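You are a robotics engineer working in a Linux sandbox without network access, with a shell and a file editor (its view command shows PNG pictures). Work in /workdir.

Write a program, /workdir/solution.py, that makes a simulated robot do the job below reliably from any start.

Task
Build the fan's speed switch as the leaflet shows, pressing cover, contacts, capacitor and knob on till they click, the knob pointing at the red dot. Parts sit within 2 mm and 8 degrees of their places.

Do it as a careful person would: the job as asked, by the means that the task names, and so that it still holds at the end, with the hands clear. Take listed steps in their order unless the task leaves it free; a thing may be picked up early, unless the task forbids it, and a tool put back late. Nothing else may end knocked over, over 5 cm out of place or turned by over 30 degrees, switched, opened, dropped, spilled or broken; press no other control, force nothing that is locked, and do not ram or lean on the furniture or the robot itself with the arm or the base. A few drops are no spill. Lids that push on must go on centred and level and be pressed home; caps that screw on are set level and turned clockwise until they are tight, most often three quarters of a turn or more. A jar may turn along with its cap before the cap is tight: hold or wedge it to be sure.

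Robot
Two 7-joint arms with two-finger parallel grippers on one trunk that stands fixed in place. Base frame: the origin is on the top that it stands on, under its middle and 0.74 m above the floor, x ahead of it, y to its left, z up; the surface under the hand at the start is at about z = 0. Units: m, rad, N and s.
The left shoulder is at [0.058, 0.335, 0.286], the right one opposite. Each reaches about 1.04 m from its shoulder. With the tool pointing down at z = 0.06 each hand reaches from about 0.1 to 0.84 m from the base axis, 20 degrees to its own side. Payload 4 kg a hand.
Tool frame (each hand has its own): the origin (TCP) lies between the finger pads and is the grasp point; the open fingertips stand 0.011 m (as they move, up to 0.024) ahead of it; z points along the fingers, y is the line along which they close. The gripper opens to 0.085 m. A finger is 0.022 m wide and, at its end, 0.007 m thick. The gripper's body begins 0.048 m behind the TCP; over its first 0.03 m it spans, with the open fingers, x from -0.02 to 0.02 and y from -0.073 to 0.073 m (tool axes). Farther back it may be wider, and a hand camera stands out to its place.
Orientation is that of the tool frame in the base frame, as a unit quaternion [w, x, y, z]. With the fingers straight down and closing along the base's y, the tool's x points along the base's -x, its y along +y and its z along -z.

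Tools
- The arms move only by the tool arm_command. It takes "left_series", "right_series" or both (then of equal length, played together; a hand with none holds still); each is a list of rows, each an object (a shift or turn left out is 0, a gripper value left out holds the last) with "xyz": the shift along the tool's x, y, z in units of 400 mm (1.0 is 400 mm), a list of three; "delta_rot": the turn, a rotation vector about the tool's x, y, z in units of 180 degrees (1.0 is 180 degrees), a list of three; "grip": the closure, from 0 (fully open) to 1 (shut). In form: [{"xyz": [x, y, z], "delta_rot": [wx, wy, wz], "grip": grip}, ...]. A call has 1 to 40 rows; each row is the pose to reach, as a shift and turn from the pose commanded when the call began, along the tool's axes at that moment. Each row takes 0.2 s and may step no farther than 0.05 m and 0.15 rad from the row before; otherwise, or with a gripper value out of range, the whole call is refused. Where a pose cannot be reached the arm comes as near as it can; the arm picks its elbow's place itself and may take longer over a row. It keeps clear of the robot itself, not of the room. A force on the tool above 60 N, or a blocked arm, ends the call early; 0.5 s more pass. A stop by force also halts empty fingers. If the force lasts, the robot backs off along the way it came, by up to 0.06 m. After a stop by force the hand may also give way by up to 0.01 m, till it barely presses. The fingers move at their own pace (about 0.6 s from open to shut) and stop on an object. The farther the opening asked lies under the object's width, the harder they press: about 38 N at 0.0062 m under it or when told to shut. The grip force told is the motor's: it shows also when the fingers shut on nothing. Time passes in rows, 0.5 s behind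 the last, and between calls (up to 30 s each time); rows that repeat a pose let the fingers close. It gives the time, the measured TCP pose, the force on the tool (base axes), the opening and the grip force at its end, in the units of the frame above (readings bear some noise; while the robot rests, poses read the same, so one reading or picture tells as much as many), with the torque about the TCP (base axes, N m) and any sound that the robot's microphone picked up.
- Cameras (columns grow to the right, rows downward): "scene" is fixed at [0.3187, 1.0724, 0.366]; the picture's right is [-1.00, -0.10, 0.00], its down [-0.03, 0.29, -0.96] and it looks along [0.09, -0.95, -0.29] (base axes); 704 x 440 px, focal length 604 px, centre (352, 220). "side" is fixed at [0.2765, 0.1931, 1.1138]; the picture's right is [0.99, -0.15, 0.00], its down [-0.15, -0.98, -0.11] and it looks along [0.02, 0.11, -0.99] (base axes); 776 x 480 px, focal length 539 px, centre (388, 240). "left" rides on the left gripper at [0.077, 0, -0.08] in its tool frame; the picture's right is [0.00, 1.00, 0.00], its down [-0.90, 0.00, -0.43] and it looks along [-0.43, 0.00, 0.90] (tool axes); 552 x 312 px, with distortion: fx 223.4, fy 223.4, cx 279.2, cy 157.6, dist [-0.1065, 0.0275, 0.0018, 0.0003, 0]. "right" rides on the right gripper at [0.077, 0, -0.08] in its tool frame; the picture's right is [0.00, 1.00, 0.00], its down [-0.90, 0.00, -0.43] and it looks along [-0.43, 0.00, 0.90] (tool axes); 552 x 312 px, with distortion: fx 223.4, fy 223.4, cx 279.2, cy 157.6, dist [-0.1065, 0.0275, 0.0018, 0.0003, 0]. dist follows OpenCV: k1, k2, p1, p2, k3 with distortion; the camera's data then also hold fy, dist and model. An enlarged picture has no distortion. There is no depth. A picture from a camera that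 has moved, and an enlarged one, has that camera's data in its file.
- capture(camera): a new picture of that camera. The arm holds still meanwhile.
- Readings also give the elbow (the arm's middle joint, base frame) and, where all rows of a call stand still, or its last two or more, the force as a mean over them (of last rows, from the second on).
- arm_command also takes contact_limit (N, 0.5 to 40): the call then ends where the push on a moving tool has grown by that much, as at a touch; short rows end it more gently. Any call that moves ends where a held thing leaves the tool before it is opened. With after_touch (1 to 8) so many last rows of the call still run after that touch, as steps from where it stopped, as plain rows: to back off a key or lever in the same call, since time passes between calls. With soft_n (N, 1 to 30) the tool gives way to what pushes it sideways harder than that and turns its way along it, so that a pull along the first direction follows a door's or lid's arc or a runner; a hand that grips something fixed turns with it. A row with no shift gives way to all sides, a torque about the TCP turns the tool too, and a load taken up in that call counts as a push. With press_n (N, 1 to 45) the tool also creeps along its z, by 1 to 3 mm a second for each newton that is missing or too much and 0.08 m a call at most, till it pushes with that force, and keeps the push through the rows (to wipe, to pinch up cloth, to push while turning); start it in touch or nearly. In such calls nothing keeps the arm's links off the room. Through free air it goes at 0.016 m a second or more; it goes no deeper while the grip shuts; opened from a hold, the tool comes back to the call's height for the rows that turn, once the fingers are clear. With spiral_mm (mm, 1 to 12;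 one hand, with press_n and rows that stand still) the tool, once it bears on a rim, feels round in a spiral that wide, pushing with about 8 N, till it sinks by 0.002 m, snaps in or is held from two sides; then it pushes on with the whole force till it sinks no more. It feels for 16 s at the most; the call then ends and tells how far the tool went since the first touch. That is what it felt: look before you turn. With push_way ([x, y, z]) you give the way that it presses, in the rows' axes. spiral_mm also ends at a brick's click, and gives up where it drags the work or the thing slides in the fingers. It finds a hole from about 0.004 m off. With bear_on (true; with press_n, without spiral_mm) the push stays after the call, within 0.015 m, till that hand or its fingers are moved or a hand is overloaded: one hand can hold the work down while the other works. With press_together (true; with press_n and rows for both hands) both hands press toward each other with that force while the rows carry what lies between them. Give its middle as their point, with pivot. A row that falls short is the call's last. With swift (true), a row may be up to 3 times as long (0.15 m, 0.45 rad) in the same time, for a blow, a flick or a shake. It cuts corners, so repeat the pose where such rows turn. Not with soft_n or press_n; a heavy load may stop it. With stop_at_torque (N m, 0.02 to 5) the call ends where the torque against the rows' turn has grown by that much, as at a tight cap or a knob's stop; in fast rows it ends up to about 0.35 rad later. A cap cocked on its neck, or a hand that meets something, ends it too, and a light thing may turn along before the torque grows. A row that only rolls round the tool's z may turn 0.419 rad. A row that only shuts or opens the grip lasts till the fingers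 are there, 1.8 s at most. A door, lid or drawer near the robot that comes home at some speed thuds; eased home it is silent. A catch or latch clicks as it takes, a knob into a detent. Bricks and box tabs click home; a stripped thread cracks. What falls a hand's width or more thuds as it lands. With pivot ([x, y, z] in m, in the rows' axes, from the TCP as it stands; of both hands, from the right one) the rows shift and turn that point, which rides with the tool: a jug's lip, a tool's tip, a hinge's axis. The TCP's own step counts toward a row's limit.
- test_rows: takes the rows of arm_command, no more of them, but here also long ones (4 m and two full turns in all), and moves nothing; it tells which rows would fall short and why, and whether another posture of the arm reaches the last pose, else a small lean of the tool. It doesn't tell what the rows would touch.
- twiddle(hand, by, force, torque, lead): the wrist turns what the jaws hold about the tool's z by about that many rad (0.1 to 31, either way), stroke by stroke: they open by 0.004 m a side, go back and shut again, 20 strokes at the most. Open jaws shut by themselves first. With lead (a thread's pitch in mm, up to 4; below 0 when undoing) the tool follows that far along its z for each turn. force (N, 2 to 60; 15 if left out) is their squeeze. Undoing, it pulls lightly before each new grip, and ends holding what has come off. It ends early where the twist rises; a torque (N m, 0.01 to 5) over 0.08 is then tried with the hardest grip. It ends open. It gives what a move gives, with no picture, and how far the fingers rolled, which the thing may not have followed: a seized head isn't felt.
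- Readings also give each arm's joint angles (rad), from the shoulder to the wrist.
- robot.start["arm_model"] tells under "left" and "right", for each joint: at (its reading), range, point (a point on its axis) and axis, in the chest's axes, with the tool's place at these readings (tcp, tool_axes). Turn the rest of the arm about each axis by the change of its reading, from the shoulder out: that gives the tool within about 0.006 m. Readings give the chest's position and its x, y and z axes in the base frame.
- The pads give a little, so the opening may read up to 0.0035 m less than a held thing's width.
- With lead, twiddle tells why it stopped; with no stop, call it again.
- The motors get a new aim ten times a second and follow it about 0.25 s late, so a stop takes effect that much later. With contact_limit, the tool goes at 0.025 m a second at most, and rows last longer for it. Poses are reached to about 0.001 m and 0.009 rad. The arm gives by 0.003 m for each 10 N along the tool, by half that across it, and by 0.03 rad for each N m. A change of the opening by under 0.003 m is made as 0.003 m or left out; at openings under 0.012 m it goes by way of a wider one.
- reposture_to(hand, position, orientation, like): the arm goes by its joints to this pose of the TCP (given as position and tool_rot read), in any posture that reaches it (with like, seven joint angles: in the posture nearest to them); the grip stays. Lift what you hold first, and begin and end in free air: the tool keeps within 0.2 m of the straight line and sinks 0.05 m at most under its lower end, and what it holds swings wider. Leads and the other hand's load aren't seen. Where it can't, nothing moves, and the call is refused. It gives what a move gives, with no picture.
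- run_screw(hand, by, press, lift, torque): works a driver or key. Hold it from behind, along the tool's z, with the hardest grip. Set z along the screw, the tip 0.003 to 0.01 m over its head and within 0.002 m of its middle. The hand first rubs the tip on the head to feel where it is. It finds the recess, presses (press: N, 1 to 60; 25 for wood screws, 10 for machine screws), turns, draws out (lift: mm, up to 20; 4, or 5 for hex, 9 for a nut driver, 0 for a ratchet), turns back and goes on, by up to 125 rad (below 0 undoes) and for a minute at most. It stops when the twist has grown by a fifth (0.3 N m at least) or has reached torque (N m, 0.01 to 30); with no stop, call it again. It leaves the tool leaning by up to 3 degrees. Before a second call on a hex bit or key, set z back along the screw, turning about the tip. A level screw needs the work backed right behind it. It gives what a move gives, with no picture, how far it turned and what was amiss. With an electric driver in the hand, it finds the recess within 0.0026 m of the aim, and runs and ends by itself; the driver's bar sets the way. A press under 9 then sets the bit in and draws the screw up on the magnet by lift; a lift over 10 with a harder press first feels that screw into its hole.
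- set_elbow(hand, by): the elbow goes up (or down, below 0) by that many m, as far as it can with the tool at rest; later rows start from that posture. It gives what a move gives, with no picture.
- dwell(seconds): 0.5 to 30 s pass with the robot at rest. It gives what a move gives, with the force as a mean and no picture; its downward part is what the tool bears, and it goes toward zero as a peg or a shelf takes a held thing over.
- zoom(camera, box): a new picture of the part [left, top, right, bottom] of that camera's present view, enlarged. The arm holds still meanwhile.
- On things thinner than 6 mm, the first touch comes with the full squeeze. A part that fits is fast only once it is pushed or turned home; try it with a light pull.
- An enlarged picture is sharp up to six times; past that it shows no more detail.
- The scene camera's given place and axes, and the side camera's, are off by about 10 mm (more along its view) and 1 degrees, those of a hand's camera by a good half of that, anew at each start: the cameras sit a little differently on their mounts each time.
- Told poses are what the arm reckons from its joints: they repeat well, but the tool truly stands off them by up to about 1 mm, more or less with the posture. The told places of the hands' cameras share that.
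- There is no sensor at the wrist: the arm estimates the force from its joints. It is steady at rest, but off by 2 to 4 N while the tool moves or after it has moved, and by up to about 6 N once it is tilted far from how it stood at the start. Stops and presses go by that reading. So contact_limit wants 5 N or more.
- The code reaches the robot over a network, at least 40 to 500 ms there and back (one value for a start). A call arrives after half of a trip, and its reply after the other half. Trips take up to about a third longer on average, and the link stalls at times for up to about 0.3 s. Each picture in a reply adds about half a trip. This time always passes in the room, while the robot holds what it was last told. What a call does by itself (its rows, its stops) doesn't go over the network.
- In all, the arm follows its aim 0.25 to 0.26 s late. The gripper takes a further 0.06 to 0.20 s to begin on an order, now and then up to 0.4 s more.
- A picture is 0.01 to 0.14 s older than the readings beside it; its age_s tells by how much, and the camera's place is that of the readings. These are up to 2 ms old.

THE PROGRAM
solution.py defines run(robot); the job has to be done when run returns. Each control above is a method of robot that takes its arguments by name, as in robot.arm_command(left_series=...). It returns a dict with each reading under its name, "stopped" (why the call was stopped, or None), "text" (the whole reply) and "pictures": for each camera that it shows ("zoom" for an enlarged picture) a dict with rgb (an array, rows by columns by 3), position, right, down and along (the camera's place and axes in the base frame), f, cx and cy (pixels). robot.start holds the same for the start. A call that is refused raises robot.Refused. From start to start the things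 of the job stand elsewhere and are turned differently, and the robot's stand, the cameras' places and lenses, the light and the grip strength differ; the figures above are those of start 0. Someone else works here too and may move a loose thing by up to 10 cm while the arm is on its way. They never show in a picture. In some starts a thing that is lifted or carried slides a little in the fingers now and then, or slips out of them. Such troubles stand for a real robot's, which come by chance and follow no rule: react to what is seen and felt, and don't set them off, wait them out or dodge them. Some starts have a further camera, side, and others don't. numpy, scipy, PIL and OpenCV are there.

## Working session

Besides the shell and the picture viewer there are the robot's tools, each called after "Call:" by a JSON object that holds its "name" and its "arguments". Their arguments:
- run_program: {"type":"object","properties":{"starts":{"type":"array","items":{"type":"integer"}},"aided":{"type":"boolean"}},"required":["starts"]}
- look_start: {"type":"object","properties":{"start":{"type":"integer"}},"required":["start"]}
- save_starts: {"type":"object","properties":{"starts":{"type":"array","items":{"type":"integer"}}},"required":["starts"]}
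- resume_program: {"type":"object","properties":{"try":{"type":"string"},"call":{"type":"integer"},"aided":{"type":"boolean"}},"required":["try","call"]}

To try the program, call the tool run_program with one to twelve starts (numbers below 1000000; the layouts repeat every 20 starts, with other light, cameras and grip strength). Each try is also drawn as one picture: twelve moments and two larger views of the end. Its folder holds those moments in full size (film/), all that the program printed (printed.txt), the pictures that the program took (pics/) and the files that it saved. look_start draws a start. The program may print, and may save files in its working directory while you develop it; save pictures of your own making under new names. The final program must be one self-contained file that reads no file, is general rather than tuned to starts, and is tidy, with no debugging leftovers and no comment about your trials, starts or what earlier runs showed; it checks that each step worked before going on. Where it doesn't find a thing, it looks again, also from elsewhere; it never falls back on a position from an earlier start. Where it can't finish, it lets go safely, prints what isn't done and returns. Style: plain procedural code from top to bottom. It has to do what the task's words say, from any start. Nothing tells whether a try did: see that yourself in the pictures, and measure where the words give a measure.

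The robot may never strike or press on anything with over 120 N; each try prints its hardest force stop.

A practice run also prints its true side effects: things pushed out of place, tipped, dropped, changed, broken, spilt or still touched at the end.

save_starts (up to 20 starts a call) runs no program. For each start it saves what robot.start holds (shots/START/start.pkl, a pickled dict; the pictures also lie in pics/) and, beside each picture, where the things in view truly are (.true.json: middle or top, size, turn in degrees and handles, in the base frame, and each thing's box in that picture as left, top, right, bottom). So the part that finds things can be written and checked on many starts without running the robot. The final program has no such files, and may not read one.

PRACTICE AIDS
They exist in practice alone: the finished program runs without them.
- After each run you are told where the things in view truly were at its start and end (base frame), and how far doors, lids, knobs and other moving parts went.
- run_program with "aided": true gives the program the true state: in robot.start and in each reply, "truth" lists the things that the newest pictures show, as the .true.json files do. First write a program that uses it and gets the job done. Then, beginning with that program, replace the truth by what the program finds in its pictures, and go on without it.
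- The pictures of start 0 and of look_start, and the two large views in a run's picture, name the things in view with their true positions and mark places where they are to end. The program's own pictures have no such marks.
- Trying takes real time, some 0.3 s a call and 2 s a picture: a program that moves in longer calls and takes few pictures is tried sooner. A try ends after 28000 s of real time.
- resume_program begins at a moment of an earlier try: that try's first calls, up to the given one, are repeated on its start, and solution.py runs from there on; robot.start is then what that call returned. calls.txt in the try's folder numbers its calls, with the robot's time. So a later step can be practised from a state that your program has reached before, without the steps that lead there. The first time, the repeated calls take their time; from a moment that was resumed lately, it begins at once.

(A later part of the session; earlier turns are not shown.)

```bash
cd /workdir; cat src/p40_fit.py src/p45_search.py src/p47_colour.py
```

```text
# ---------------------------------------------------------------- fitting shapes to pictures

def view_of(picture, camera):
    """A picture without distortion, prepared for edge finding, seen from the pose camera."""
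    rgb = picture['rgb']
    f, centre = picture['f'], np.array([picture['cx'], picture['cy']]) - 0.5
    if picture.get('dist') is not None:
        K = np.array([[f, 0, centre[0]], [0, picture.get('fy', f), centre[1]], [0, 0, 1]])
        square = np.array([[f, 0, centre[0]], [0, f, centre[1]], [0, 0, 1]])
        rgb = cv2.undistort(rgb, K, np.array(picture['dist'], float), None, square)
    tones = cv2.GaussianBlur(rgb.astype(np.float32), (0, 0), 0.7)
    return {'rgb': rgb, 'tones': tones, 'f': f, 'centre': centre, 'camera': camera,
            'size': np.array(rgb.shape[1::-1])}


def project(view, points):
    """Pixels and depths of points given in the base frame."""
    q = apply(inverse(view['camera']), points)
    depth = np.maximum(q[..., 2], 1e-3)
    return view['centre'] + view['f'] * q[..., :2] / depth[..., None], depth


def on_plane(view, pixels, z):
    """Where the rays through these pixels meet the level z."""
    xy = (np.asarray(pixels, float) - view['centre']) / view['f']
    rays = np.concatenate([xy, np.ones_like(xy[..., :1])], -1) @ view['camera'][:3, :3].T
    origin = view['camera'][:3, 3]
    return origin + rays * ((z - origin[2]) / np.minimum(rays[..., 2:], -1e-6))


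def in_picture(view, pixels, margin=3):
    return ((pixels >= margin) & (pixels <= view['size'] - 1 - margin)).all(-1)


def hidden(view, points, things):
    """Which points lie behind one of the things, each a shape with its pose."""
    pixels, depth = project(view, points)
    covered = np.zeros(len(points), bool)
    if not len(points):
        return covered
    spots = np.c_[pixels, np.ones(len(pixels))].T
    for shape, T in things:
        corners, depths = project(view, apply(T, shape['triangles']))
        u, v = corners[:, 1] - corners[:, 0], corners[:, 2] - corners[:, 0]
        keep = ((u[:, 0] * v[:, 1] - u[:, 1] * v[:, 0] < -0.05) & (depths.min(1) > 0.01)
                & (corners.max(1) > pixels.min(0)).all(1) & (corners.min(1) < pixels.max(0)).all(1))
        if keep.any():
            frames = np.concatenate([corners[keep], np.ones((keep.sum(), 3, 1))], 2).transpose(0, 2, 1)
            shares = np.linalg.inv(frames) @ spots
            nearness = (shares / depths[keep][:, :, None]).sum(1)
            covered |= ((shares.min(1) > -1e-6) & (nearness * (depth - 0.4 * MM) > 1)).any(0)
    return covered


def edge_points(view, shape, T, others=(), count=400):
    """Points along the shape's visible edges, in its own frame: place, direction and weight."""
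    eye = apply(inverse(T), view['camera'][:3, 3])
    edges = shape['edges']
    facing = ((eye - edges.mean(1))[:, None] * shape['normals']).sum(2) > 0
    weights = np.where(facing[:, 0] != facing[:, 1], 1.0, shape['creases'] * facing[:, 0])
    ends = project(view, apply(T, edges))[0]
    keep = (weights > 0) & (ends.max(1) > 0).all(1) & (ends.min(1) < view['size']).all(1)
    index = np.flatnonzero(keep)
    lengths = np.minimum(np.linalg.norm(ends[index, 1] - ends[index, 0], axis=1), view['size'][0])
    reach = np.r_[0, np.cumsum(lengths)]
    spacing = max(reach[-1] / count, 2.0)
    stations = np.arange(spacing / 2, reach[-1], spacing)
    which = np.searchsorted(reach, stations) - 1
    share, index = (stations - reach[which]) / lengths[which], index[which]
    along = edges[index, 1] - edges[index, 0]
    points = edges[index, 0] + share[:, None] * along
    world = apply(T, points)
    seen = in_picture(view, project(view, world)[0]) & ~hidden(view, world, [(shape, T), *others])
    return {'at': points[seen], 'along': unit(along[seen]), 'weight': weights[index[seen]],
            'edge': index[seen], 'share': share[seen]}


def image_edges(view, points, T):
    """Pixels of the edge points, and the unit normals of the edges there."""
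    pixels = project(view, apply(T, points['at']))[0]
    along = unit(project(view, apply(T, points['at'] + 1e-4 * points['along']))[0] - pixels)
    return pixels, np.stack([-along[:, 1], along[:, 0]], 1)


def match_edges(view, pixels, normals, reach):
    """For each point, the offset in pixels to the best edge across it, and that edge's strength (0 to 1)."""
    steps = np.arange(-np.ceil(reach) - 2, np.ceil(reach) + 2.1, 0.5)
    tangents = np.stack([normals[:, 1], -normals[:, 0]], 1)
    line = pixels[:, None] + steps[None, :, None] * normals[:, None]
    profile = 0
    for side in (-1.5, 0, 1.5):
        spots = (line + side * tangents[:, None]).astype(np.float32)
        profile = profile + cv2.remap(view['tones'], spots, None, cv2.INTER_LINEAR, None, cv2.BORDER_REPLICATE) / 3
    slope = np.linalg.norm(profile[:, 2:] - profile[:, :-2], axis=2)
    before, here, after = slope[:, :-2], slope[:, 1:-1], slope[:, 2:]
    offsets = steps[2:-2] + 0.25 * (before - after) / np.minimum(before - 2 * here + after, -1e-9)
    contrast = here / (profile[:, 2:-2].mean(2) + 40)
    strength = np.where((here >= before) & (here > after), contrast ** 2 / (contrast ** 2 + 0.05 ** 2), 0)
    liking = strength * contrast ** 0.25 * np.exp(-0.5 * (np.clip(offsets, -99, 99) / (0.6 * reach)) ** 2)
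    best = np.arange(len(pixels)), liking.argmax(1)
    return np.clip(offsets[best], -reach - 2, reach + 2), strength[best]


def edge_rates(view, points, T, normals):
    """How far each edge point moves across its edge, in pixels, for each of the six nudges of T."""
    M = inverse(view['camera']) @ T
    q = apply(M, points['at'])
    across = np.c_[normals, -(normals * q[:, :2]).sum(1) / q[:, 2]] * (view['f'] / q[:, 2:]) @ M[:3, :3]
    return np.c_[across, np.cross(points['at'], across)]


def refine(view, shape, T, prior, spread, others=(), reaches=(6, 4, 3, 2, 2, 1.5, 1.5), count=500):
    """Fits T to the picture's edges, held to the pose prior by the six spreads. Gives the pose and its quality."""
    firmness = np.diag(1 / np.square(spread))
    quality = 0.0
    for i, reach in enumerate(reaches):
        if i % 3 == 0:
            points = edge_points(view, shape, T, others, count)
            if len(points['at']) < 12:
                return T, 0.0
        pixels, normals = image_edges(view, points, T)
        offsets, strength = match_edges(view, pixels, normals, reach)
        rates = edge_rates(view, points, T, normals)
        error, step = difference(prior, T), np.zeros(6)
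        for _ in range(4):
            misfit = (offsets - rates @ step) / (0.5 * reach)
            weights = points['weight'] * strength / (1 + misfit ** 2) ** 2 * 60 / len(offsets)
            weighted = rates.T * weights
            step = np.linalg.solve(weighted @ rates + firmness, weighted @ offsets - firmness @ error)
        T = nudged(T, step)
        agree = strength * np.exp(-0.5 * ((offsets - rates @ step) / 1.2) ** 2)
        quality = float((points['weight'] * agree).sum() / points['weight'].sum())
    return T, quality


def edge_field(view, cell):
    """The picture's edges on a grid of cell pixels: strength as length, twice the direction as angle."""
    small = cv2.resize(view['tones'], None, fx=1 / cell, fy=1 / cell, interpolation=cv2.INTER_AREA)
    gx, gy = cv2.Sobel(small, -1, 1, 0, scale=0.125), cv2.Sobel(small, -1, 0, 1, scale=0.125)
    xx, xy, yy = (gx * gx).sum(2), (gx * gy).sum(2), (gy * gy).sum(2)
    contrast = np.sqrt(xx + yy) / (small.mean(2) + 40)
    field = np.dstack([xx - yy, 2 * xy]) * (contrast / (contrast + 0.08) / (xx + yy + 1e-6))[..., None]
    field = np.pad(cv2.GaussianBlur(field, (0, 0), 0.5), ((1, 1), (1, 1), (0, 0)))
    return np.ascontiguousarray(field, np.float32).view(np.complex64)[..., 0]


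def search(view, shape, guesses, shifts, step, others=(), best=4, count=200):
    """Tries each guessed pose at each shift (spaced by step). Gives the best distinct poses with their scores."""
    depth = project(view, guesses[0][:3, 3] + shifts.mean(0))[1]
    cell = max(1.0, 0.8 * step * view['f'] / depth)
    field = edge_field(view, cell)
    back = inverse(view['camera'])
    moves = (shifts @ back[:3, :3].T).astype(np.float32)
    scores = np.zeros((len(guesses), len(shifts)))
    for i, T in enumerate(guesses):
        points = edge_points(view, shape, T, others, count)
        if len(points['at']) < 12:
            continue
        normals = image_edges(view, points, T)[1]
        wanted = (points['weight'] * (normals[:, 0] - 1j * normals[:, 1]) ** 2).astype(np.complex64)
        q = apply(back @ T, points['at']).astype(np.float32)
        scale = np.float32(view['f'] / cell) / (q[:, 2] + moves[:, 2:])
        u, v = [np.clip((q[:, k] + moves[:, k:k + 1]) * scale + np.float32((view['centre'][k] + 0.5) / cell + 1),
                        0, field.shape[1 - k] - 1).astype(np.int32) for k in (0, 1)]
        scores[i] = (field[v, u] @ wanted).real / points['weight'].sum()
    corners = shape['edges'][::max(1, len(shape['edges']) // 20), 0]
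    found = []
    for flat in np.argsort(-scores, axis=None)[:3000]:
        i, k = divmod(flat, len(shifts))
        T = shifted(guesses[i], shifts[k])
        spots = apply(T, corners)
        if all(np.linalg.norm(spots - other, axis=1).max() > 2.5 * step for _, _, other in found):
            found.append((scores[i, k], T, spots))
            if len(found) == best:
                break
    return [(score, T) for score, T, _ in found]


def grid(first, second, step):
    """Shifts over the rectangle that two vectors and their opposites span."""
    a, b = [np.linspace(-1, 1, 2 * int(np.ceil(np.linalg.norm(v) / step)) + 1) for v in (first, second)]
    return (a[:, None, None] * np.array(first) + b[:, None] * np.array(second)).reshape(-1, 3)


def locate(view, shape, guesses, shifts, step, spread, others=()):
    """The pose that fits the picture best among the guesses and shifts, and its quality."""
    best = guesses[0], 0.0
    for _, T in search(view, shape, guesses, shifts, step, others):
        first = np.clip(1.3 * step * view['f'] / project(view, T[:3, 3])[1], 3, 12)
        fit = refine(view, shape, T, T, spread, others, np.geomspace(first, 1.5, 6))
        if fit[1] > best[1]:
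            best = fit
    return best




# ---------------------------------------------------------------- colours

def hsv_of(rgb):
    """Hue in degrees, saturation and value."""
    rgb = np.asarray(rgb, np.float32)
    return np.moveaxis(cv2.cvtColor(rgb.reshape(-1, 1, 3) / 255, cv2.COLOR_RGB2HSV).reshape(rgb.shape), -1, 0)


def colour_is(name, rgb):
    hue, saturation, value = hsv_of(rgb)
    middle, half, least, most = COLOURS[name]
    return (abs((hue - middle + 180) % 360 - 180) <= half) & (saturation >= least) & (saturation <= most) & (value > 0.1)


def tray_tone(view):
    """The trays' colour in this picture, as logarithms; None if it shows too little of them."""
    green = colour_is('green', view['tones'])
    return np.log(np.median(view['tones'][green], 0) + 4) if green.mean() > 0.04 else None


def tint_masks(view):
    """For each tint, the pixels of a mosaic that have it. Taken against the trays' colour, tints bear no cast."""
    tones = cv2.GaussianBlur(view['tones'], (0, 0), 1)
    logs = np.log(tones + 4) - view['tray tone']
    red, blue = logs[..., 0] - logs[..., 1], logs[..., 2] - logs[..., 1]
    nearest = np.argmin([np.hypot(red - a, blue - b) for a, b in TINTS.values()], 0)
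    masks = {name: nearest == i for i, name in enumerate(TINTS)}
    masks['brown'] |= masks['wood'] & (share_within(masks['wood'], 30) < 0.3)
    masks['dark'] = tones[..., 1] < 0.42 * cv2.medianBlur(view['rgb'][..., 1].copy(), 121)
    masks['glare'] = tones.max(2) > 245
    return masks


def silhouette(view, things):
    mask = np.zeros(view['rgb'].shape[:2], np.uint8)
    for shape, T in things:
        pixels, depths = project(view, apply(T, shape['triangles']))
        for corners in np.clip(pixels[depths.min(1) > 0.01], -9999, 9999).round().astype(np.int32):
            cv2.fillConvexPoly(mask, corners, 1)
    return mask > 0


def distance_to(mask):
    return cv2.distanceTransform((~mask).astype(np.uint8), cv2.DIST_L2, 3)


def colours_at(view, points):
    """The picture's colours at a grid of points; black where it doesn't show them."""
    pixels, depth = project(view, points)
    pixels = np.where(depth[..., None] > 0.01, np.clip(pixels, -9, 9999), -9).astype(np.float32)
    return cv2.remap(view['tones'], pixels, None, cv2.INTER_LINEAR)


def level_grid(centre, half, cell, z):
    steps = np.arange(-round(half / cell), round(half / cell) + 1) * cell
    x, y = np.meshgrid(centre[0] + steps, centre[1] + steps, indexing='ij')
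    return np.dstack([x, y, np.full_like(x, z)])


def share_within(mask, radius):
    """For each cell, the share of the cells within the radius that the mask holds."""
    disc = cv2.getStructuringElement(cv2.MORPH_ELLIPSE, (2 * round(radius) + 1,) * 2).astype(np.float32)
    return cv2.filter2D(mask.astype(np.float32), -1, disc / disc.sum(), borderType=cv2.BORDER_CONSTANT)


def rough_foot(views):
    """Where the pictures show the teal foot between its two trays, roughly, and how sure that is (0 to 3)."""
    cell = 0.01
    floor = level_grid((0.2, 0), 0.8, cell, 0.015)
    colours = [colours_at(view, floor) for view in views]
    teal, green = [np.max([share_within(colour_is(name, rgb), 0.085 / cell) for rgb in colours], 0)
                   for name in ('teal', 'green')]
    best = 0.0, None
    for yaw in np.arange(0, np.pi, np.pi / 60):
        x, y = TRAY_DISTANCE / cell * np.array([np.cos(yaw), np.sin(yaw)])
        trays = [cv2.warpAffine(green, np.array([[1, 0, side * y], [0, 1, side * x]]), green.shape) for side in (-1, 1)]
        score = teal * (1 + sum(trays))
        if score.max() > best[0]:
            x, y, _ = floor[np.unravel_index(score.argmax(), score.shape)]
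            faces_robot = np.cos(yaw) * y - np.sin(yaw) * x > 0
            best = score.max(), upright(x, y, 0, yaw if faces_robot else yaw - np.pi)
    return best
```

```bash
cd /workdir; cat src/p50_arm.py src/p55_cameras.py src/p60_room.py
```

```text
# ---------------------------------------------------------------- the arms

HANDS = ('left', 'right')
UPPER_ARM, FOREARM, WRIST_TO_TCP, SHOULDER_HEIGHT = 0.4208, 0.3143, 0.3095, 0.286
FULL_OPENING, ARM_GIVE = 0.085, 0.32 * MM
CAMERA_MOUNT = pose((0.077, 0, -0.0802), turn((0, -0.4448, 0)) @ turn((0, 0, np.pi / 2)))
DOWN = np.diag([-1.0, 1.0, -1.0])
CLEAR_HEIGHT, WAITING_REACH, WAITING_HEIGHT = 0.075, 0.27, 0.2

now = {}


class Trouble(Exception):
    """Something that keeps the present attempt from going on."""


def begin(robot):
    now.clear()
    now.update(robot=robot, reading=robot.start, hand=None, snapped=False, placed=[], loose=[],
               aim={}, settled={}, mount={}, tone={hand: np.log((150, 170, 145)) for hand in HANDS},
               base={hand: np.array(robot.start['arm_model'][hand]['point'][0][:2]) for hand in HANDS})
    for hand in HANDS:
        take_reading(hand, robot.start)


def ask(control, **arguments):
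    """Calls one of the robot's controls, and listens for a part that snaps in."""
    try:
        reply = getattr(now['robot'], control)(**arguments)
    except now['robot'].Refused as refusal:
        raise Trouble('%s was refused: %s' % (control, refusal))
    now['snapped'] |= any(line.startswith('heard') and ('snap' in line or 'click' in line)
                          for line in reply['text'].split('\n'))
    return reply


def take_reading(hand, reading):
    """Notes a reply after which the commanded pose is the measured one."""
    now['reading'] = reading
    now['aim'][hand], now['settled'][hand] = tool_pose(hand), 0


def other(hand):
    return HANDS[1 - HANDS.index(hand)]


def tool_pose(hand):
    w, x, y, z = now['reading'][hand + '_tool_rot']
    return pose(now['reading'][hand + '_position'], Rotation.from_quat([x, y, z, w]).as_matrix())


def opening(hand):
    return now['reading'][hand + '_opening']


def pointing_down(position, heading, lean=(0, 0)):
    """The tool down, with its camera looking toward the heading; lean is a turn about the base's x and y."""
    return pose(position, turn((*lean, 0)) @ turn((0, 0, heading)) @ DOWN)


def heading_of(T):
    return yaw_of(T[:3, :3] @ DOWN)


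def lean_of(T):
    return turn_of(T[:3, :3] @ DOWN @ turn((0, 0, -heading_of(T))))[:2]


def wrist_of(T):
    return T[:3, 3] - WRIST_TO_TCP * T[:3, 2]


def bearing(hand, position):
    """Distance and direction of a place from the arm's base."""
    x, y = np.asarray(position)[:2] - now['base'][hand]
    return np.hypot(x, y), np.arctan2(y, x)


def around(hand, distance, direction):
    return now['base'][hand] + distance * np.array([np.cos(direction), np.sin(direction)])


def wrist_roll(hand, T):
    return wrap(heading_of(T) - bearing(hand, wrist_of(T))[1] - np.pi)


def stretch(hand, T):
    """The distance from the shoulder to the wrist."""
    return np.linalg.norm(wrist_of(T) - (*now['base'][hand], SHOULDER_HEIGHT))


def elbow_up(hand, T):
    """The joint angles that hold an upright tool at T with the elbow straight up."""
    out, direction = bearing(hand, wrist_of(T))
    elbow = np.arccos((stretch(hand, T) ** 2 - UPPER_ARM ** 2 - FOREARM ** 2) / (2 * UPPER_ARM * FOREARM))
    shoulder = (np.arctan2(out, wrist_of(T)[2] - SHOULDER_HEIGHT)
                - np.arctan2(FOREARM * np.sin(elbow), UPPER_ARM + FOREARM * np.cos(elbow)))
    sign = -1 if hand == 'left' else 1
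    return np.array([sign * direction, shoulder, 0, elbow, 0, np.pi - shoulder - elbow, sign * wrist_roll(hand, T)])


def rows_to(hand, poses):
    steps = [difference(now['aim'][hand], T) for T in poses]
    return [{'xyz': (step[:3] / 0.4).tolist(), 'delta_rot': (step[3:] / np.pi).tolist()} for step in steps]


def send(hand, poses, gap=None, touching=False, **options):
    """Plays the poses as rows, with the fingers at gap. Tells why the call stopped, if it did."""
    rows = rows_to(hand, poses)
    if gap is not None:
        rows[0]['grip'] = float(np.clip(1 - gap / FULL_OPENING, 0, 1))
    now['reading'] = reading = ask('arm_command', **{hand + '_series': rows}, **options)
    error = difference(poses[-1], tool_pose(hand))
    if reading['stopped'] or 'press_n' in options:
        take_reading(hand, reading)
    elif touching:
        now['aim'][hand] = poses[-1]
    else:
        # The commanded pose isn't told, and the joints move in small steps: average it from the readings.
        strayed = np.linalg.norm(error[:3]) > 2.5 * MM or np.linalg.norm(error[3:]) > 0.02
        now['settled'][hand] = 1 if strayed else min(now['settled'][hand] + 1, 10)
        now['aim'][hand] = nudged(poses[-1], error / now['settled'][hand])
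    return reading['stopped']


def line(start, goal, pace=0.03):
    step = difference(start, goal)
    count = int(max(np.linalg.norm(step[:3]) / pace, np.linalg.norm(step[3:]) / 0.12)) + 1
    return [nudged(start, step * (i + 1) / count) for i in range(count)]


def slide(hand, goal, pace=0.02, **options):
    """A short straight move."""
    return send(hand, line(now['aim'][hand], goal, pace) + [goal], **options)


def feel_down(hand, goal, force, pace=0.005):
    """Goes straight down to the goal, or until the push has grown by the force. Tells whether it was stopped."""
    stopped = slide(hand, goal, pace, contact_limit=force, touching=True)
    if stopped:
        now['aim'][hand] = raised(goal, tool_pose(hand)[2, 3] - goal[2, 3])
    return bool(stopped)


def press(hand, force, **options):
    """Pushes straight down with the force, where the tool stands."""
    T = now['aim'][hand]
    if not send(hand, [T] * 5, press_n=force, push_way=(-T[2, :3]).tolist(), **options):
        now['aim'][hand] = raised(now['aim'][hand], -ARM_GIVE * max(0.0, now['reading'][hand + '_ft_force'][2]))


def set_fingers(hand, gap, touching=False):
    send(hand, [now['aim'][hand]] * 3, gap=gap, touching=touching)


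def kept_off(point, centre, distance):
    """The shift that takes a point out to at least that distance from an upright axis."""
    away = np.r_[point[:2] - centre, 0]
    return max(0.0, distance - np.linalg.norm(away)) * unit(away)


def swing(hand, start, goal):
    """The way between two poses that keeps off the robot's columns and within the wrist's range of roll."""
    stations = [np.r_[T[:3, 3], lean_of(T), wrist_roll(hand, T)] for T in (start, goal)]
    columns = [(centre, min(0.19, *[np.linalg.norm(end[:2] - centre) for end in stations]))
               for centre in (np.zeros(2), now['base'][other(hand)])]
    least = min(0.26, *[bearing(hand, wrist_of(T))[0] for T in (start, goal)])
    directions = [bearing(hand, end)[1] for end in stations]
    if np.ptp(directions) > 2:
        stations.insert(1, np.r_[around(hand, 0.35, np.mean(directions)), np.mean(stations, 0)[2:]])

    def pose_at(share):
        values = np.array([np.interp(share, np.linspace(0, 1, len(stations)), row) for row in np.transpose(stations)])
        T = pointing_down(values[:3] + sum(kept_off(values, *column) for column in columns), 0, values[3:5])
        T = shifted(T, kept_off(wrist_of(T), now['base'][hand], least))
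        return pointing_down(T[:3, 3], values[5] + bearing(hand, wrist_of(T))[1] + np.pi, values[3:5])

    shares = np.linspace(0, 1, 41)
    samples = [pose_at(share) for share in shares]
    steps = np.array([difference(A, B) for A, B in zip(samples, samples[1:])])
    rows = np.maximum(np.linalg.norm(steps[:, :3], axis=1) / 0.035, np.linalg.norm(steps[:, 3:], axis=1) / 0.13)
    rows = np.r_[0, np.cumsum(rows + 1e-6)]
    return [pose_at(share) for share in np.interp(np.linspace(0, rows[-1], int(rows[-1]) + 2)[1:], rows, shares)]


def route(hand, start, goal, below=0.025):
    """Up and across to over the goal. Below tells how far the hand or its load reaches under the TCP."""
    over = [raised(T, max(0.0, CLEAR_HEIGHT + below - T[2, 3])) for T in (start, goal)]
    up = line(start, over[0], 0.02) + [over[0]] if over[0][2, 3] > start[2, 3] else []
    return up + swing(hand, *over)


def reachable(hand, *goals):
    """Whether the arm could go to these poses, one after the other."""
    poses, start = [], now['aim'][hand]
    for goal in goals:
        poses += route(hand, start, goal)[::-5][::-1] + [goal]
        start = goal
    try:
        return 'every row is in reach' in ask('test_rows', **{hand + '_series': rows_to(hand, poses)})['text']
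    except Trouble:
        return False


def elbow_aside(hand):
    """How far the elbow stands out of the upright plane through the shoulder and the wrist."""
    out, direction = bearing(hand, now['reading'][hand + '_elbow'])
    return abs(out * np.sin(direction - bearing(hand, wrist_of(tool_pose(hand)))[1]))


def move_elbow(hand, height):
    by = height - now['reading'][hand + '_elbow'][2]
    take_reading(hand, ask('set_elbow', hand=hand, by=by))


def travel(hand, goal, below=0.025, gap=None):
    """Goes to the goal, or to a clear height over it. Keeps the elbow upright: aside it would meet the furniture."""
    poses = route(hand, now['aim'][hand], goal, below)
    for part in np.array_split(np.array(poses), len(poses) // 13 + 1):
        if send(hand, [*part, part[-1]], gap=gap):
            raise Trouble('a move was stopped: %s' % now['reading']['stopped'])
        if np.linalg.norm(difference(part[-1], tool_pose(hand))[:3]) > 5 * MM:
            raise Trouble('the %s arm does not reach its goal' % hand)
        if elbow_aside(hand) > 0.07:
            move_elbow(hand, now['reading'][hand + '_elbow'][2] + 0.1)


def stand_upright(hand):
    """Takes the posture with the elbow straight up, where the tool stands."""
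    T = now['aim'][hand]
    T = pointing_down(T[:3, 3], bearing(hand, T[:3, 3])[1] + np.pi + np.clip(wrist_roll(hand, T), -2.5, 2.5))
    if abs(elbow_up(hand, T) - now['reading'][hand + '_joint angles']).max() > 0.5:
        x, y, z, w = Rotation.from_matrix(T[:3, :3]).as_quat().tolist()
        take_reading(hand, ask('reposture_to', hand=hand, position=T[:3, 3].tolist(), orientation=[w, x, y, z],
                               like=elbow_up(hand, T).tolist()))


# ---------------------------------------------------------------- the cameras

MOSAIC_CELL = 0.45 * MM


def told_pose(picture):
    axes = np.stack([picture['right'], picture['down'], picture['along']], 1)
    return pose(picture['position'], Rotation.from_matrix(axes).as_matrix())


def fixed_views(pictures):
    return [view_of(picture, told_pose(picture)) for picture in pictures.values()]


def mount_of(hand):
    return now['mount'].get(hand, CAMERA_MOUNT)


def hand_view(hand, picture):
    """A hand camera's picture, with the camera's corrected pose, the tool's pose and the fingers in it."""
    tool = told_pose(picture) @ inverse(CAMERA_MOUNT)
    view = view_of(picture, tool @ mount_of(hand))
    view.update({'tool': tool, 'fingers': (finger_shape(opening(hand), 0.4), tool), 'tray tone': now['tone'][hand]})
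    return view


def wide_view(hand):
    view = hand_view(hand, ask('capture', camera=hand)['pictures'][hand])
    if tray_tone(view) is not None:
        now['tone'][hand] = view['tray tone'] = tray_tone(view)
    return view


def lens_pixels(hand, points):
    """Where points fall in the hand camera's plain picture, and that picture's size."""
    lens = now['robot'].start['pictures'][hand]
    q = apply(inverse(tool_pose(hand) @ mount_of(hand)), points)
    xy = q[:, :2] / np.maximum(q[:, 2:], 0.01)
    r2 = np.minimum((xy ** 2).sum(1, keepdims=True), 2)
    k1, k2 = lens.get('dist', (0, 0))[:2]
    size = np.array(lens['rgb'].shape[1::-1])
    return np.clip(lens['f'] * xy * (1 + k1 * r2 + k2 * r2 ** 2) + (lens['cx'], lens['cy']), 0, size), size


def enlarged(hand, middle, half, size):
    middle = np.clip(middle, half, size - half)
    edges = np.r_[middle - half, middle + half].round().astype(int).tolist()
    return hand_view(hand, ask('zoom', camera=hand, box=edges)['pictures']['zoom'])


def look_at(hand, points, margin):
    """An enlarged picture from the hand's camera that shows the points with a margin round them."""
    pixels, size = lens_pixels(hand, (np.asarray(points)[:, None] + margin * np.r_[np.eye(3), -np.eye(3)]).reshape(-1, 3))
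    low, high = pixels.min(0), pixels.max(0)
    return enlarged(hand, (low + high) / 2, size / 2 * np.clip(((high - low) / size).max(), 1 / 6, 0.98), size)


def mosaic(hand, centre, half):
    """A sharp view straight down on a square of the table, pieced together from enlarged pictures."""
    cell, enlargement = MOSAIC_CELL, 2.5
    pixels, size = lens_pixels(hand, level_grid(centre, half, half / 4, 0).reshape(-1, 3))
    low, high, reach = pixels.min(0), pixels.max(0), size / 2 / enlargement
    counts = np.ceil(np.maximum(high - low - 2 * reach, 0) / (1.85 * reach)).astype(int) + 1
    columns, rows = [np.linspace(low[k] + reach[k], high[k] - reach[k], counts[k]) for k in (0, 1)]
    pieces = [enlarged(hand, np.array([u, v]), reach, size) for u in columns for v in rows]
    floor = level_grid(centre, half, cell, 0)
    total, weights = 0, 1e-6
    for piece in pieces:
        spots = project(piece, floor)[0]
        weight = np.clip(np.minimum(spots - 2, piece['size'] - 3 - spots).min(-1, keepdims=True), 0, 20)
        total, weights = total + weight * colours_at({**piece, 'tones': piece['rgb']}, floor), weights + weight
    eye = pieces[0]['camera'][:3, 3]
    flat = {'rgb': (total / weights).astype(np.uint8), 'f': eye[2] / cell,
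            'cx': (eye[1] - floor[0, 0, 1]) / cell + 0.5, 'cy': (eye[0] - floor[0, 0, 0]) / cell + 0.5}
    view = view_of(flat, pose(eye, [[0, 1, 0], [1, 0, 0], [0, 0, -1]]))
    view.update({key: pieces[0][key] for key in ('tool', 'fingers', 'tray tone')}, shown=weights[..., 0] > 1)
    return view


# ---------------------------------------------------------------- room for the arms

def depth_on_bench(point):
    """How far a point lies behind the foot's place, toward the leaflet and the wall."""
    return apply(inverse(now['bench']), (point[0], point[1], 0))[1]


def has_room(hand):
    """Whether the arm stands in front of the work. Behind it, the wall and its shelf leave the elbow no room."""
    return depth_on_bench(now['base'][hand]) < 0


def within_reach(hand, T):
    """A first test of a pose: the arm's stretch, the wrist's roll, and room for the camera."""
    camera = apply(T, (0.08, 0, -0.085))
    columns = np.linalg.norm(np.array([(0, 0), *now['base'].values()]) - camera[:2], axis=1)
    return 0.25 < stretch(hand, T) < 0.72 and abs(wrist_roll(hand, T)) < 2.75 and columns.min() > 0.1


def near_leaflet(T):
    """How deep the hand reaches into the space that is left to the leaflet, which leans back behind the foot."""
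    corners = apply(inverse(now['bench']) @ T, [(0.105, 0, -0.06), (0, 0.06, 0.01), (0, -0.06, 0.01)])
    x, y, z = corners.T
    return max(0.0, np.minimum(y - 0.15 - 0.7 * z, 0.3 - abs(x)).max())


def effort(hand, start, goal):
    """A measure of how long a move takes."""
    return max(np.linalg.norm(goal[:2, 3] - start[:2, 3]) / 0.25, abs(wrist_roll(hand, goal) - wrist_roll(hand, start)))


def draw_in(hand):
    """Takes the tool from its start to just ahead of its shoulder. An elbow that stands aside is kept from rising."""
    start, inward = now['aim'][hand], 1 if hand == 'right' else -1
    wrist = now['reading'][hand + '_joint angles'][6]
    heading = heading_of(start) - bearing(hand, start[:3, 3])[1] + inward * (0.17 + np.clip(wrist, -2, 2) - wrist)
    goal = pointing_down((*around(hand, WAITING_REACH, inward * 0.17), WAITING_HEIGHT), heading)
    if elbow_aside(hand) < 0.08:
        slide(hand, goal, 0.03)
        return
    height = now['reading'][hand + '_elbow'][2]
    for T in line(start, goal):
        if slide(hand, T, 0.04, contact_limit=20):
            raise Trouble('the %s arm met something on its way in' % hand)
        if now['reading'][hand + '_elbow'][2] > height + 0.008:
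            move_elbow(hand, height)
    if not has_room(hand):
        move_elbow(hand, 0.625)


def out_of_the_way(hand, position, slack=0.0):
    """Whether an arm with its tool at this position points away from the work."""
    base = now['base'][hand]
    arm = np.linspace(base, position[:2], 12)
    return all(np.linalg.norm(arm - place[:2], axis=1).min() > min(0.26, 0.94 * np.linalg.norm(place[:2] - base)) - slack
               for place in (now['foot'][:3, 3], *now['trays']))


def park(hand):
    """Swings an arm outward till it is out of the other's way."""
    start = now['aim'][hand]
    if not has_room(hand) or out_of_the_way(hand, start[:3, 3], 0.02):
        return
    if hand not in now['mount']:
        stand_upright(hand)
    for direction in np.arange(0, 2.0, 0.05) * (1 if hand == 'left' else -1):
        position = (*around(hand, WAITING_REACH, direction), WAITING_HEIGHT)
        if out_of_the_way(hand, position):
            break
    roll = np.clip(wrist_roll(hand, now['aim'][hand]), -2, 2)
    travel(hand, pointing_down(position, direction + np.pi + roll))


def go_over(hand, place, height=0.17, below=0.025, gap=None, shun=()):
    """Brings the hand's camera over a place, from another side than the headings to shun."""
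    options = []
    for shift in grid((0.12, 0, 0), (0, 0.12, 0), 0.03):
        for heading in np.arange(12) * np.pi / 6:
            T = pointing_down((*(place[:2] + shift[:2]), height), heading)
            if within_reach(hand, T) and not near_leaflet(T):
                ahead, aside = T[:2, :2].T @ shift[:2]
                cost = np.hypot(ahead - 0.02, 0.6 * aside) / 0.02 + effort(hand, now['aim'][hand], T)
                options.append((cost + sum(8 * np.cos(heading - old) for old in shun), T))
    options.sort(key=lambda option: option[0])
    for _, T in options[:4] + options[4::12]:
        if reachable(hand, T):
            travel(hand, T, below, gap)
            return
    raise Trouble('the %s arm finds no place to look from' % hand)
```

```bash
cd /workdir; cat src/p70_foot.py src/p75_find.py dev/stage2.py dev/debug.py dev/b.sh
```

```text
# ---------------------------------------------------------------- finding the foot

def box_corners(T, width, depth, bottom, top):
    return apply(T, np.array([(x * width / 2, y * depth / 2, z) for x in (-1, 1) for y in (-1, 1) for z in (bottom, top)]) * MM)


def fitting_corners(foot):
    return box_corners(foot, 165, 125, DECK, DECK + 10) + apply(pose(rotation=foot[:3, :3]), (0, 0.01, 0))


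def placed_things(foot):
    return [(KINDS[kind]['shape'], foot @ place) for kind, place in now['placed']]


def at_depths(view, guesses, count, step=0.005):
    """The guesses, and each of them nearer to the camera and farther from it by up to count steps."""
    ray = unit(guesses[0][:3, 3] - view['camera'][:3, 3])
    return [shifted(T, k * step * ray) for T in guesses for k in sorted(range(-count, count + 1), key=abs)]


def search_foot(hand, held=()):
    """Looks for the foot in the hand camera's whole picture. Gives its pose, or None."""
    sure, rough = rough_foot([wide_view(hand)])
    if sure < 0.2:
        return None
    view = look_at(hand, box_corners(rough, 200, 200, 0, DECK), 0.02)
    shape = joined(FOOT, *[moved(*thing) for thing in placed_things(np.eye(4))])
    guesses = [upright(*rough[:2, 3], 0, yaw) for yaw in np.arange(0, 2 * np.pi, 0.07)]
    guesses = at_depths(view, guesses, 0 if hand in now['mount'] else 1, 0.012)
    T, quality = locate(view, shape, guesses, grid((0.045, 0, 0), (0, 0.045, 0), 3 * MM), 3 * MM,
                        (0.01, 0.01, 0.01, 0.02, 0.02, 0.05), [view['fingers'], *held])
    return T if quality > 0.45 else None


def find_foot(hand, near, held=(), below=0.025):
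    """Finds the foot with the hand's camera: from over the place where it is thought to be, then from round there."""
    for shift in ((0, 0), (0, -0.08), (-0.18, 0), (0.18, 0), (-0.3, -0.08), (0.3, -0.08)):
        try:
            go_over(hand, apply(near, (*shift, 0)), below=below, gap=None if held else FULL_OPENING)
        except Trouble:
            continue
        T = search_foot(hand, [(shape, tool_pose(hand) @ hold) for shape, hold in held])
        if T is not None:
            now['foot'] = upright(*T[:2, 3], 0, yaw_of(T))
            return
    raise Trouble('the fan foot is not to be seen')


def solve_mount(hand, sightings):
    """Finds how the camera sits on the hand, and the foot on the table, from sightings of it at several headings."""
    marks = box_corners(np.eye(4), 140, 110, DECK, POST_TOP)

    def misfits(x):
        foot = now['foot'] @ upright(x[6], x[7], 0, x[8])
        errors = [x[:6] / (0.02, 0.02, 0.02, 0.03, 0.03, 0.03)]
        for view, T in sightings:
            corrected = {**view, 'camera': view['tool'] @ nudged(CAMERA_MOUNT, x[:6])}
            errors.append((project(corrected, apply(foot, marks))[0] - project(view, apply(T, marks))[0]).ravel())
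        return np.concatenate(errors)

    fit = least_squares(misfits, np.zeros(9), x_scale=0.001, loss='soft_l1')
    now['mount'][hand] = nudged(CAMERA_MOUNT, fit.x[:6])
    now['foot'] = now['foot'] @ upright(fit.x[6], fit.x[7], 0, fit.x[8])
    return np.sqrt(np.mean(fit.fun[6:] ** 2))


def calibrate(hand):
    """Measures the camera's true place on the hand by looking at the foot from all round."""
    for attempt in range(3):
        find_foot(hand, now['foot'])
        middle = apply(now['foot'], (0, -0.01 * attempt, 0.14))
        sign = np.sign(wrist_roll(hand, now['aim'][hand])) or 1
        sightings = []
        for roll in sign * np.array([2.2, 0.75, -0.75, -2.2]):
            goal = pointing_down(middle, bearing(hand, middle)[1] + np.pi + roll)
            if not reachable(hand, goal):
                continue
            travel(hand, goal)
            view = look_at(hand, fitting_corners(now['foot']), 0.015)
            others = [view['fingers'], *placed_things(now['foot'])]
            guesses = at_depths(view, [nudged(now['foot'], (0, 0, 0, 0, 0, yaw)) for yaw in np.arange(-2, 3) * 0.017], 5)
            T, quality = locate(view, FOOT, guesses, grid((0.036, 0, 0), (0, 0.036, 0), 1.5 * MM), 1.5 * MM,
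                                (0.01, 0.01, 0.01, 0.02, 0.02, 0.03), others)
            T, quality = refine(view, FITTINGS, T, T, (0.01, 0.01, 0.01, 0.03, 0.03, 0.03),
                                [view['fingers'], *placed_things(T)], (3, 3, 2, 2, 1.5, 1.5, 1.5), 900)
            if quality > 0.55:
                sightings.append((view, T))
        if len(sightings) >= 3 and solve_mount(hand, sightings) < 1.2:
            return
    now['mount'].pop(hand, None)
    raise Trouble('the %s camera could not be calibrated' % hand)


def take_over(hand):
    """Makes this hand the working one."""
    if now['hand'] == hand:
        return
    park(other(hand))
    now['hand'] = hand
    if hand not in now['mount']:
        stand_upright(hand)
        calibrate(hand)


def set_out(robot):
    """Finds the work roughly in the start pictures, and brings the arms to where they can begin."""
    pictures = robot.start['pictures']
    for cameras in (['scene'], list(pictures)):
        sure, bench = rough_foot(fixed_views({name: pictures[name] for name in cameras if name in pictures}))
        if sure > 0.6:
            break
    if bench is None:
        raise Trouble('the fan foot is not to be seen')
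    now.update(bench=bench, foot=bench, trays=[apply(bench, (side * TRAY_DISTANCE, 0.02, 0)) for side in (-1, 1)])
    first = min(HANDS, key=lambda hand: depth_on_bench(now['base'][hand]))
    draw_in(other(first))
    draw_in(first)
    take_over(first)
    now['bench'] = pose(now['foot'][:3, 3], bench[:3, :3])
    now['trays'] = [apply(now['bench'], (side * TRAY_DISTANCE, 0.02, 0)) for side in (-1, 1)]


# ---------------------------------------------------------------- finding the loose parts

def corners_of(kind, T):
    width, depth, height = KINDS[kind]['size']
    return box_corners(T, width, depth, 0, height)


def thing(part):
    return KINDS[part['kind']]['shape'], part['pose']


def wanted(kind):
    """How many parts of this kind have yet to go on the foot."""
    return sum(step[0] == kind for step in STEPS) - sum(placed == kind for placed, _ in now['placed'])


def tint_agreement(view, mask, part, blind):
    """How well the mask of its tints fills a part's outline and ends there (0 to 1)."""
    away = distance_to(silhouette(view, [thing(part)])) * MOSAIC_CELL
    inside, outside = away == 0, (away > 2 * MM) & (away < 5 * MM) & ~blind
    if not outside.any() or blind[inside].mean() > 0.15:
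        return 0.0
    return min(1.0, mask[inside].mean() / 0.55) * (1 - mask[outside].mean())


def ground_level(tints, patch):
    """The height of what a patch of a mosaic lies on, by the tint round it."""
    away = distance_to(patch) * MOSAIC_CELL
    ring = (away > 1 * MM) & (away < 8 * MM)
    levels = {'green': TRAY_FLOOR, 'wood': 0.0, 'teal': DECK * MM}
    return levels[max(levels, key=lambda tint: tints[tint][ring].sum())]


def patches(mask):
    """The patches of a mask that are wider than mere fringes."""
    for operation, size in ((cv2.MORPH_CLOSE, 5), (cv2.MORPH_OPEN, 7)):
        mask = cv2.morphologyEx(mask.astype(np.uint8), operation, cv2.getStructuringElement(cv2.MORPH_ELLIPSE, (size, size)))
    count, labels, stats, _ = cv2.connectedComponentsWithStats(mask)
    return [labels == i for i in range(1, count) if stats[i, cv2.CC_STAT_AREA] > 100]


def fit_patch(view, kind, patch, level):
    """The best pose of a part of this kind on a patch, and its quality."""
    shape, size, period = [KINDS[kind][key] for key in ('shape', 'size', 'period')]
    spots = on_plane(view, np.argwhere(patch)[:, ::-1], level + size[2] / 2 * MM)[:, :2]
    middle = (spots.min(0) + spots.max(0)) / 2
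    share = patch.sum() / max(1, silhouette(view, [(shape, upright(*middle, level, 0))]).sum())
    if not 0.2 < share < 4:
        return None, 0.0
    span = np.maximum(np.ptp(spots, axis=0) - min(size[:2]) * MM, 0) / 2 + 6 * MM
    if max(size) > 100:
        span = np.minimum(span, 20 * MM)
    yaws = np.linspace(0, period, int(period * max(size[:2]) / 3) + 1, endpoint=False)
    return locate(view, shape, [upright(*middle, level, yaw) for yaw in yaws],
                  grid((span[0], 0, 0), (0, span[1], 0), 1.2 * MM), 1.2 * MM, ON_GROUND, [view['fingers']])


def parts_in(view):
    """The loose parts that a mosaic shows, the surest first."""
    built = [(FITTINGS, now['foot']), *placed_things(now['foot'])]
    blind = (distance_to(silhouette(view, [view['fingers'], *built])) < 5) | ~view['shown']
    tints, candidates, parts = tint_masks(view), [], []
    for kind in filter(wanted, KINDS):
        mask = np.any([tints[tint] for tint in KINDS[kind]['tints'].split()], 0) & ~blind
        for patch in patches(mask):
            T, quality = fit_patch(view, kind, patch, ground_level(tints, patch))
            if quality > 0.35:
                part = {'kind': kind, 'pose': T}
                candidates.append({**part, 'score': quality * tint_agreement(view, mask, part, blind)})
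    for part in sorted(candidates, key=lambda part: -part['score']):
        outline, taken = silhouette(view, [thing(part)]), silhouette(view, map(thing, parts))
        if (part['score'] > 0.36 and (outline & taken).sum() < 0.4 * outline.sum()
                and sum(known['kind'] == part['kind'] for known in parts) < wanted(part['kind'])):
            parts.append(part)
    return parts

def tray_near(hand, place):
    floor = level_grid(place, 0.25, 0.005, TRAY_FLOOR)
    share = share_within(colour_is('green', colours_at(wide_view(hand), floor)), 0.125 / 0.005)
    return floor[np.unravel_index(share.argmax(), share.shape)] if share.max() > 0.3 else place

def run(robot):
    begin(robot); set_out(robot)
    for hand in (now['hand'],other(now['hand'])):
        if not has_room(hand): continue
        take_over(hand)
        for i,p in enumerate(now['trays']):
            try:
                go_over(hand,p); p=now['trays'][i]=tray_near(hand,p); go_over(hand,p); mosaic(hand,p,.15)
            except Trouble: pass


# ======== development logging
import pickle, time as _time, traceback
LOG=[]
def log(*a):
    with open('trace.txt','a') as f: print(*a,file=f)
np.set_printoptions(suppress=True,linewidth=220,precision=3)
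def mm(v): return np.round(np.asarray(v)*1e3,1)
def keep(view,shape=None,T=None,q=0,others=(),tag='',**k):
    v={a:b for a,b in view.items() if a not in('tones','rgb','fingers')}; v['jpg']=cv2.imencode('.webp',view['rgb'],[cv2.IMWRITE_WEBP_QUALITY,96])[1]; v['opening']=opening(now['hand']) if now.get('hand') else 0
    name=lambda s:next((n for n,K in KINDS.items() if K['shape'] is s),'FITTINGS' if s is FITTINGS else 'FOOT' if s is FOOT else None)
    LOG.append(dict(view=v,shape=(name(shape) or 'FOOT') if shape is not None else None,T=T,q=q,others=[(name(s),P) for s,P in others if name(s)],tag=tag,truth=now.get('truth'),**k)); return len(LOG)-1
def caller(n=2):
    import sys
    return sys._getframe(n).f_code.co_name
_send=send
def send(hand,poses,gap=None,touching=False,**o):
    s=_send(hand,poses,gap,touching,**o); r=now['reading']; o.pop('push_way',0)
    log('    send',hand[0],caller(3),len(poses),'' if gap is None else 'gap %.4f'%gap,o or '','to',mm(poses[-1][:3,3]),'err',mm(tool_pose(hand)[:3,3]-poses[-1][:3,3]),'F',r[hand+'_ft_force'],'op',r[hand+'_opening'],'el',np.round(r[hand+'_elbow'],2),'%.2f'%elbow_aside(hand),'q7',r[hand+'_joint angles'][6],[l[:110] for l in r['text'].split('\n') if not l.startswith(('left','right','chest','time'))] or '','t',r['time'])
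    return s
_locate=locate
def locate(view,shape,guesses,shifts,step,spread,others=(),**k):
    t=_time.time(); T,q=_locate(view,shape,guesses,shifts,step,spread,others,**k)
    if caller() not in QUIET:
        i=keep(view,shape,T,q,others,caller(),guess=guesses[0]); log('  locate#%d'%i,caller(),LOG[i]['shape'],'q %.2f'%q,'d',mm(difference(guesses[0],T)),'%.1fs'%(_time.time()-t))
    return T,q
QUIET=('parts_in',)
_mosaic=mosaic
def mosaic(hand,centre,half):
    v=_mosaic(hand,centre,half); log('  mosaic#%d'%keep(v,tag='mosaic',foot=now['foot'],placed=list(now['placed'])),mm(centre)); return v
_solve=solve_mount
def solve_mount(hand,s):
    r=_solve(hand,s); log('  mount',hand,len(s),'rms %.2f'%r,mm(difference(CAMERA_MOUNT,now['mount'][hand])),'foot',mm(now['foot'][:3,3]),round(np.degrees(yaw_of(now['foot'])),2)); return r
_reach=reachable
def reachable(hand,*g):
    r=_reach(hand,*g)
    if not r: log('  unreachable',hand,caller(),[(mm(T[:3,3]),round(np.degrees(heading_of(T))),np.round(lean_of(T),2)) for T in g],now.get('why'))
    return r
class Spy:
    def __init__(s,r): s.r=r; s.start=r.start; s.Refused=r.Refused
    def __getattr__(s,n):
        f=getattr(s.r,n)
        def g(**k):
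            try: x=f(**k)
            except s.r.Refused as e: log('  REFUSED',n,e); raise
            if n=='test_rows': now['why']=x['text'][:170]
            if n in('reposture_to','set_elbow'): log('  ',n,k.get('by',''),x[k['hand']+'_joint angles'],x[k['hand']+'_elbow'],x['stopped'],x['time'])
            if 'truth' in x and n in('zoom','capture'): now['truth']=x['truth']
            return x
        return g
_Trouble=Trouble
class Trouble(_Trouble):
    def __init__(s,*a): super().__init__(*a); log('!!! TROUBLE',caller(),*a)
_run=run
def run(robot):
    t=_time.time()
    try: _run(Spy(robot))
    except Exception: log(traceback.format_exc()); raise
    finally:
        pickle.dump(LOG,open('log.pkl','wb')); log('real %.0f s'%(_time.time()-t))
#!/bin/bash
cd /workdir; cat src/p*.py $@ dev/debug.py > solution.py; python -c "import ast;ast.parse(open('solution.py').read())"
```

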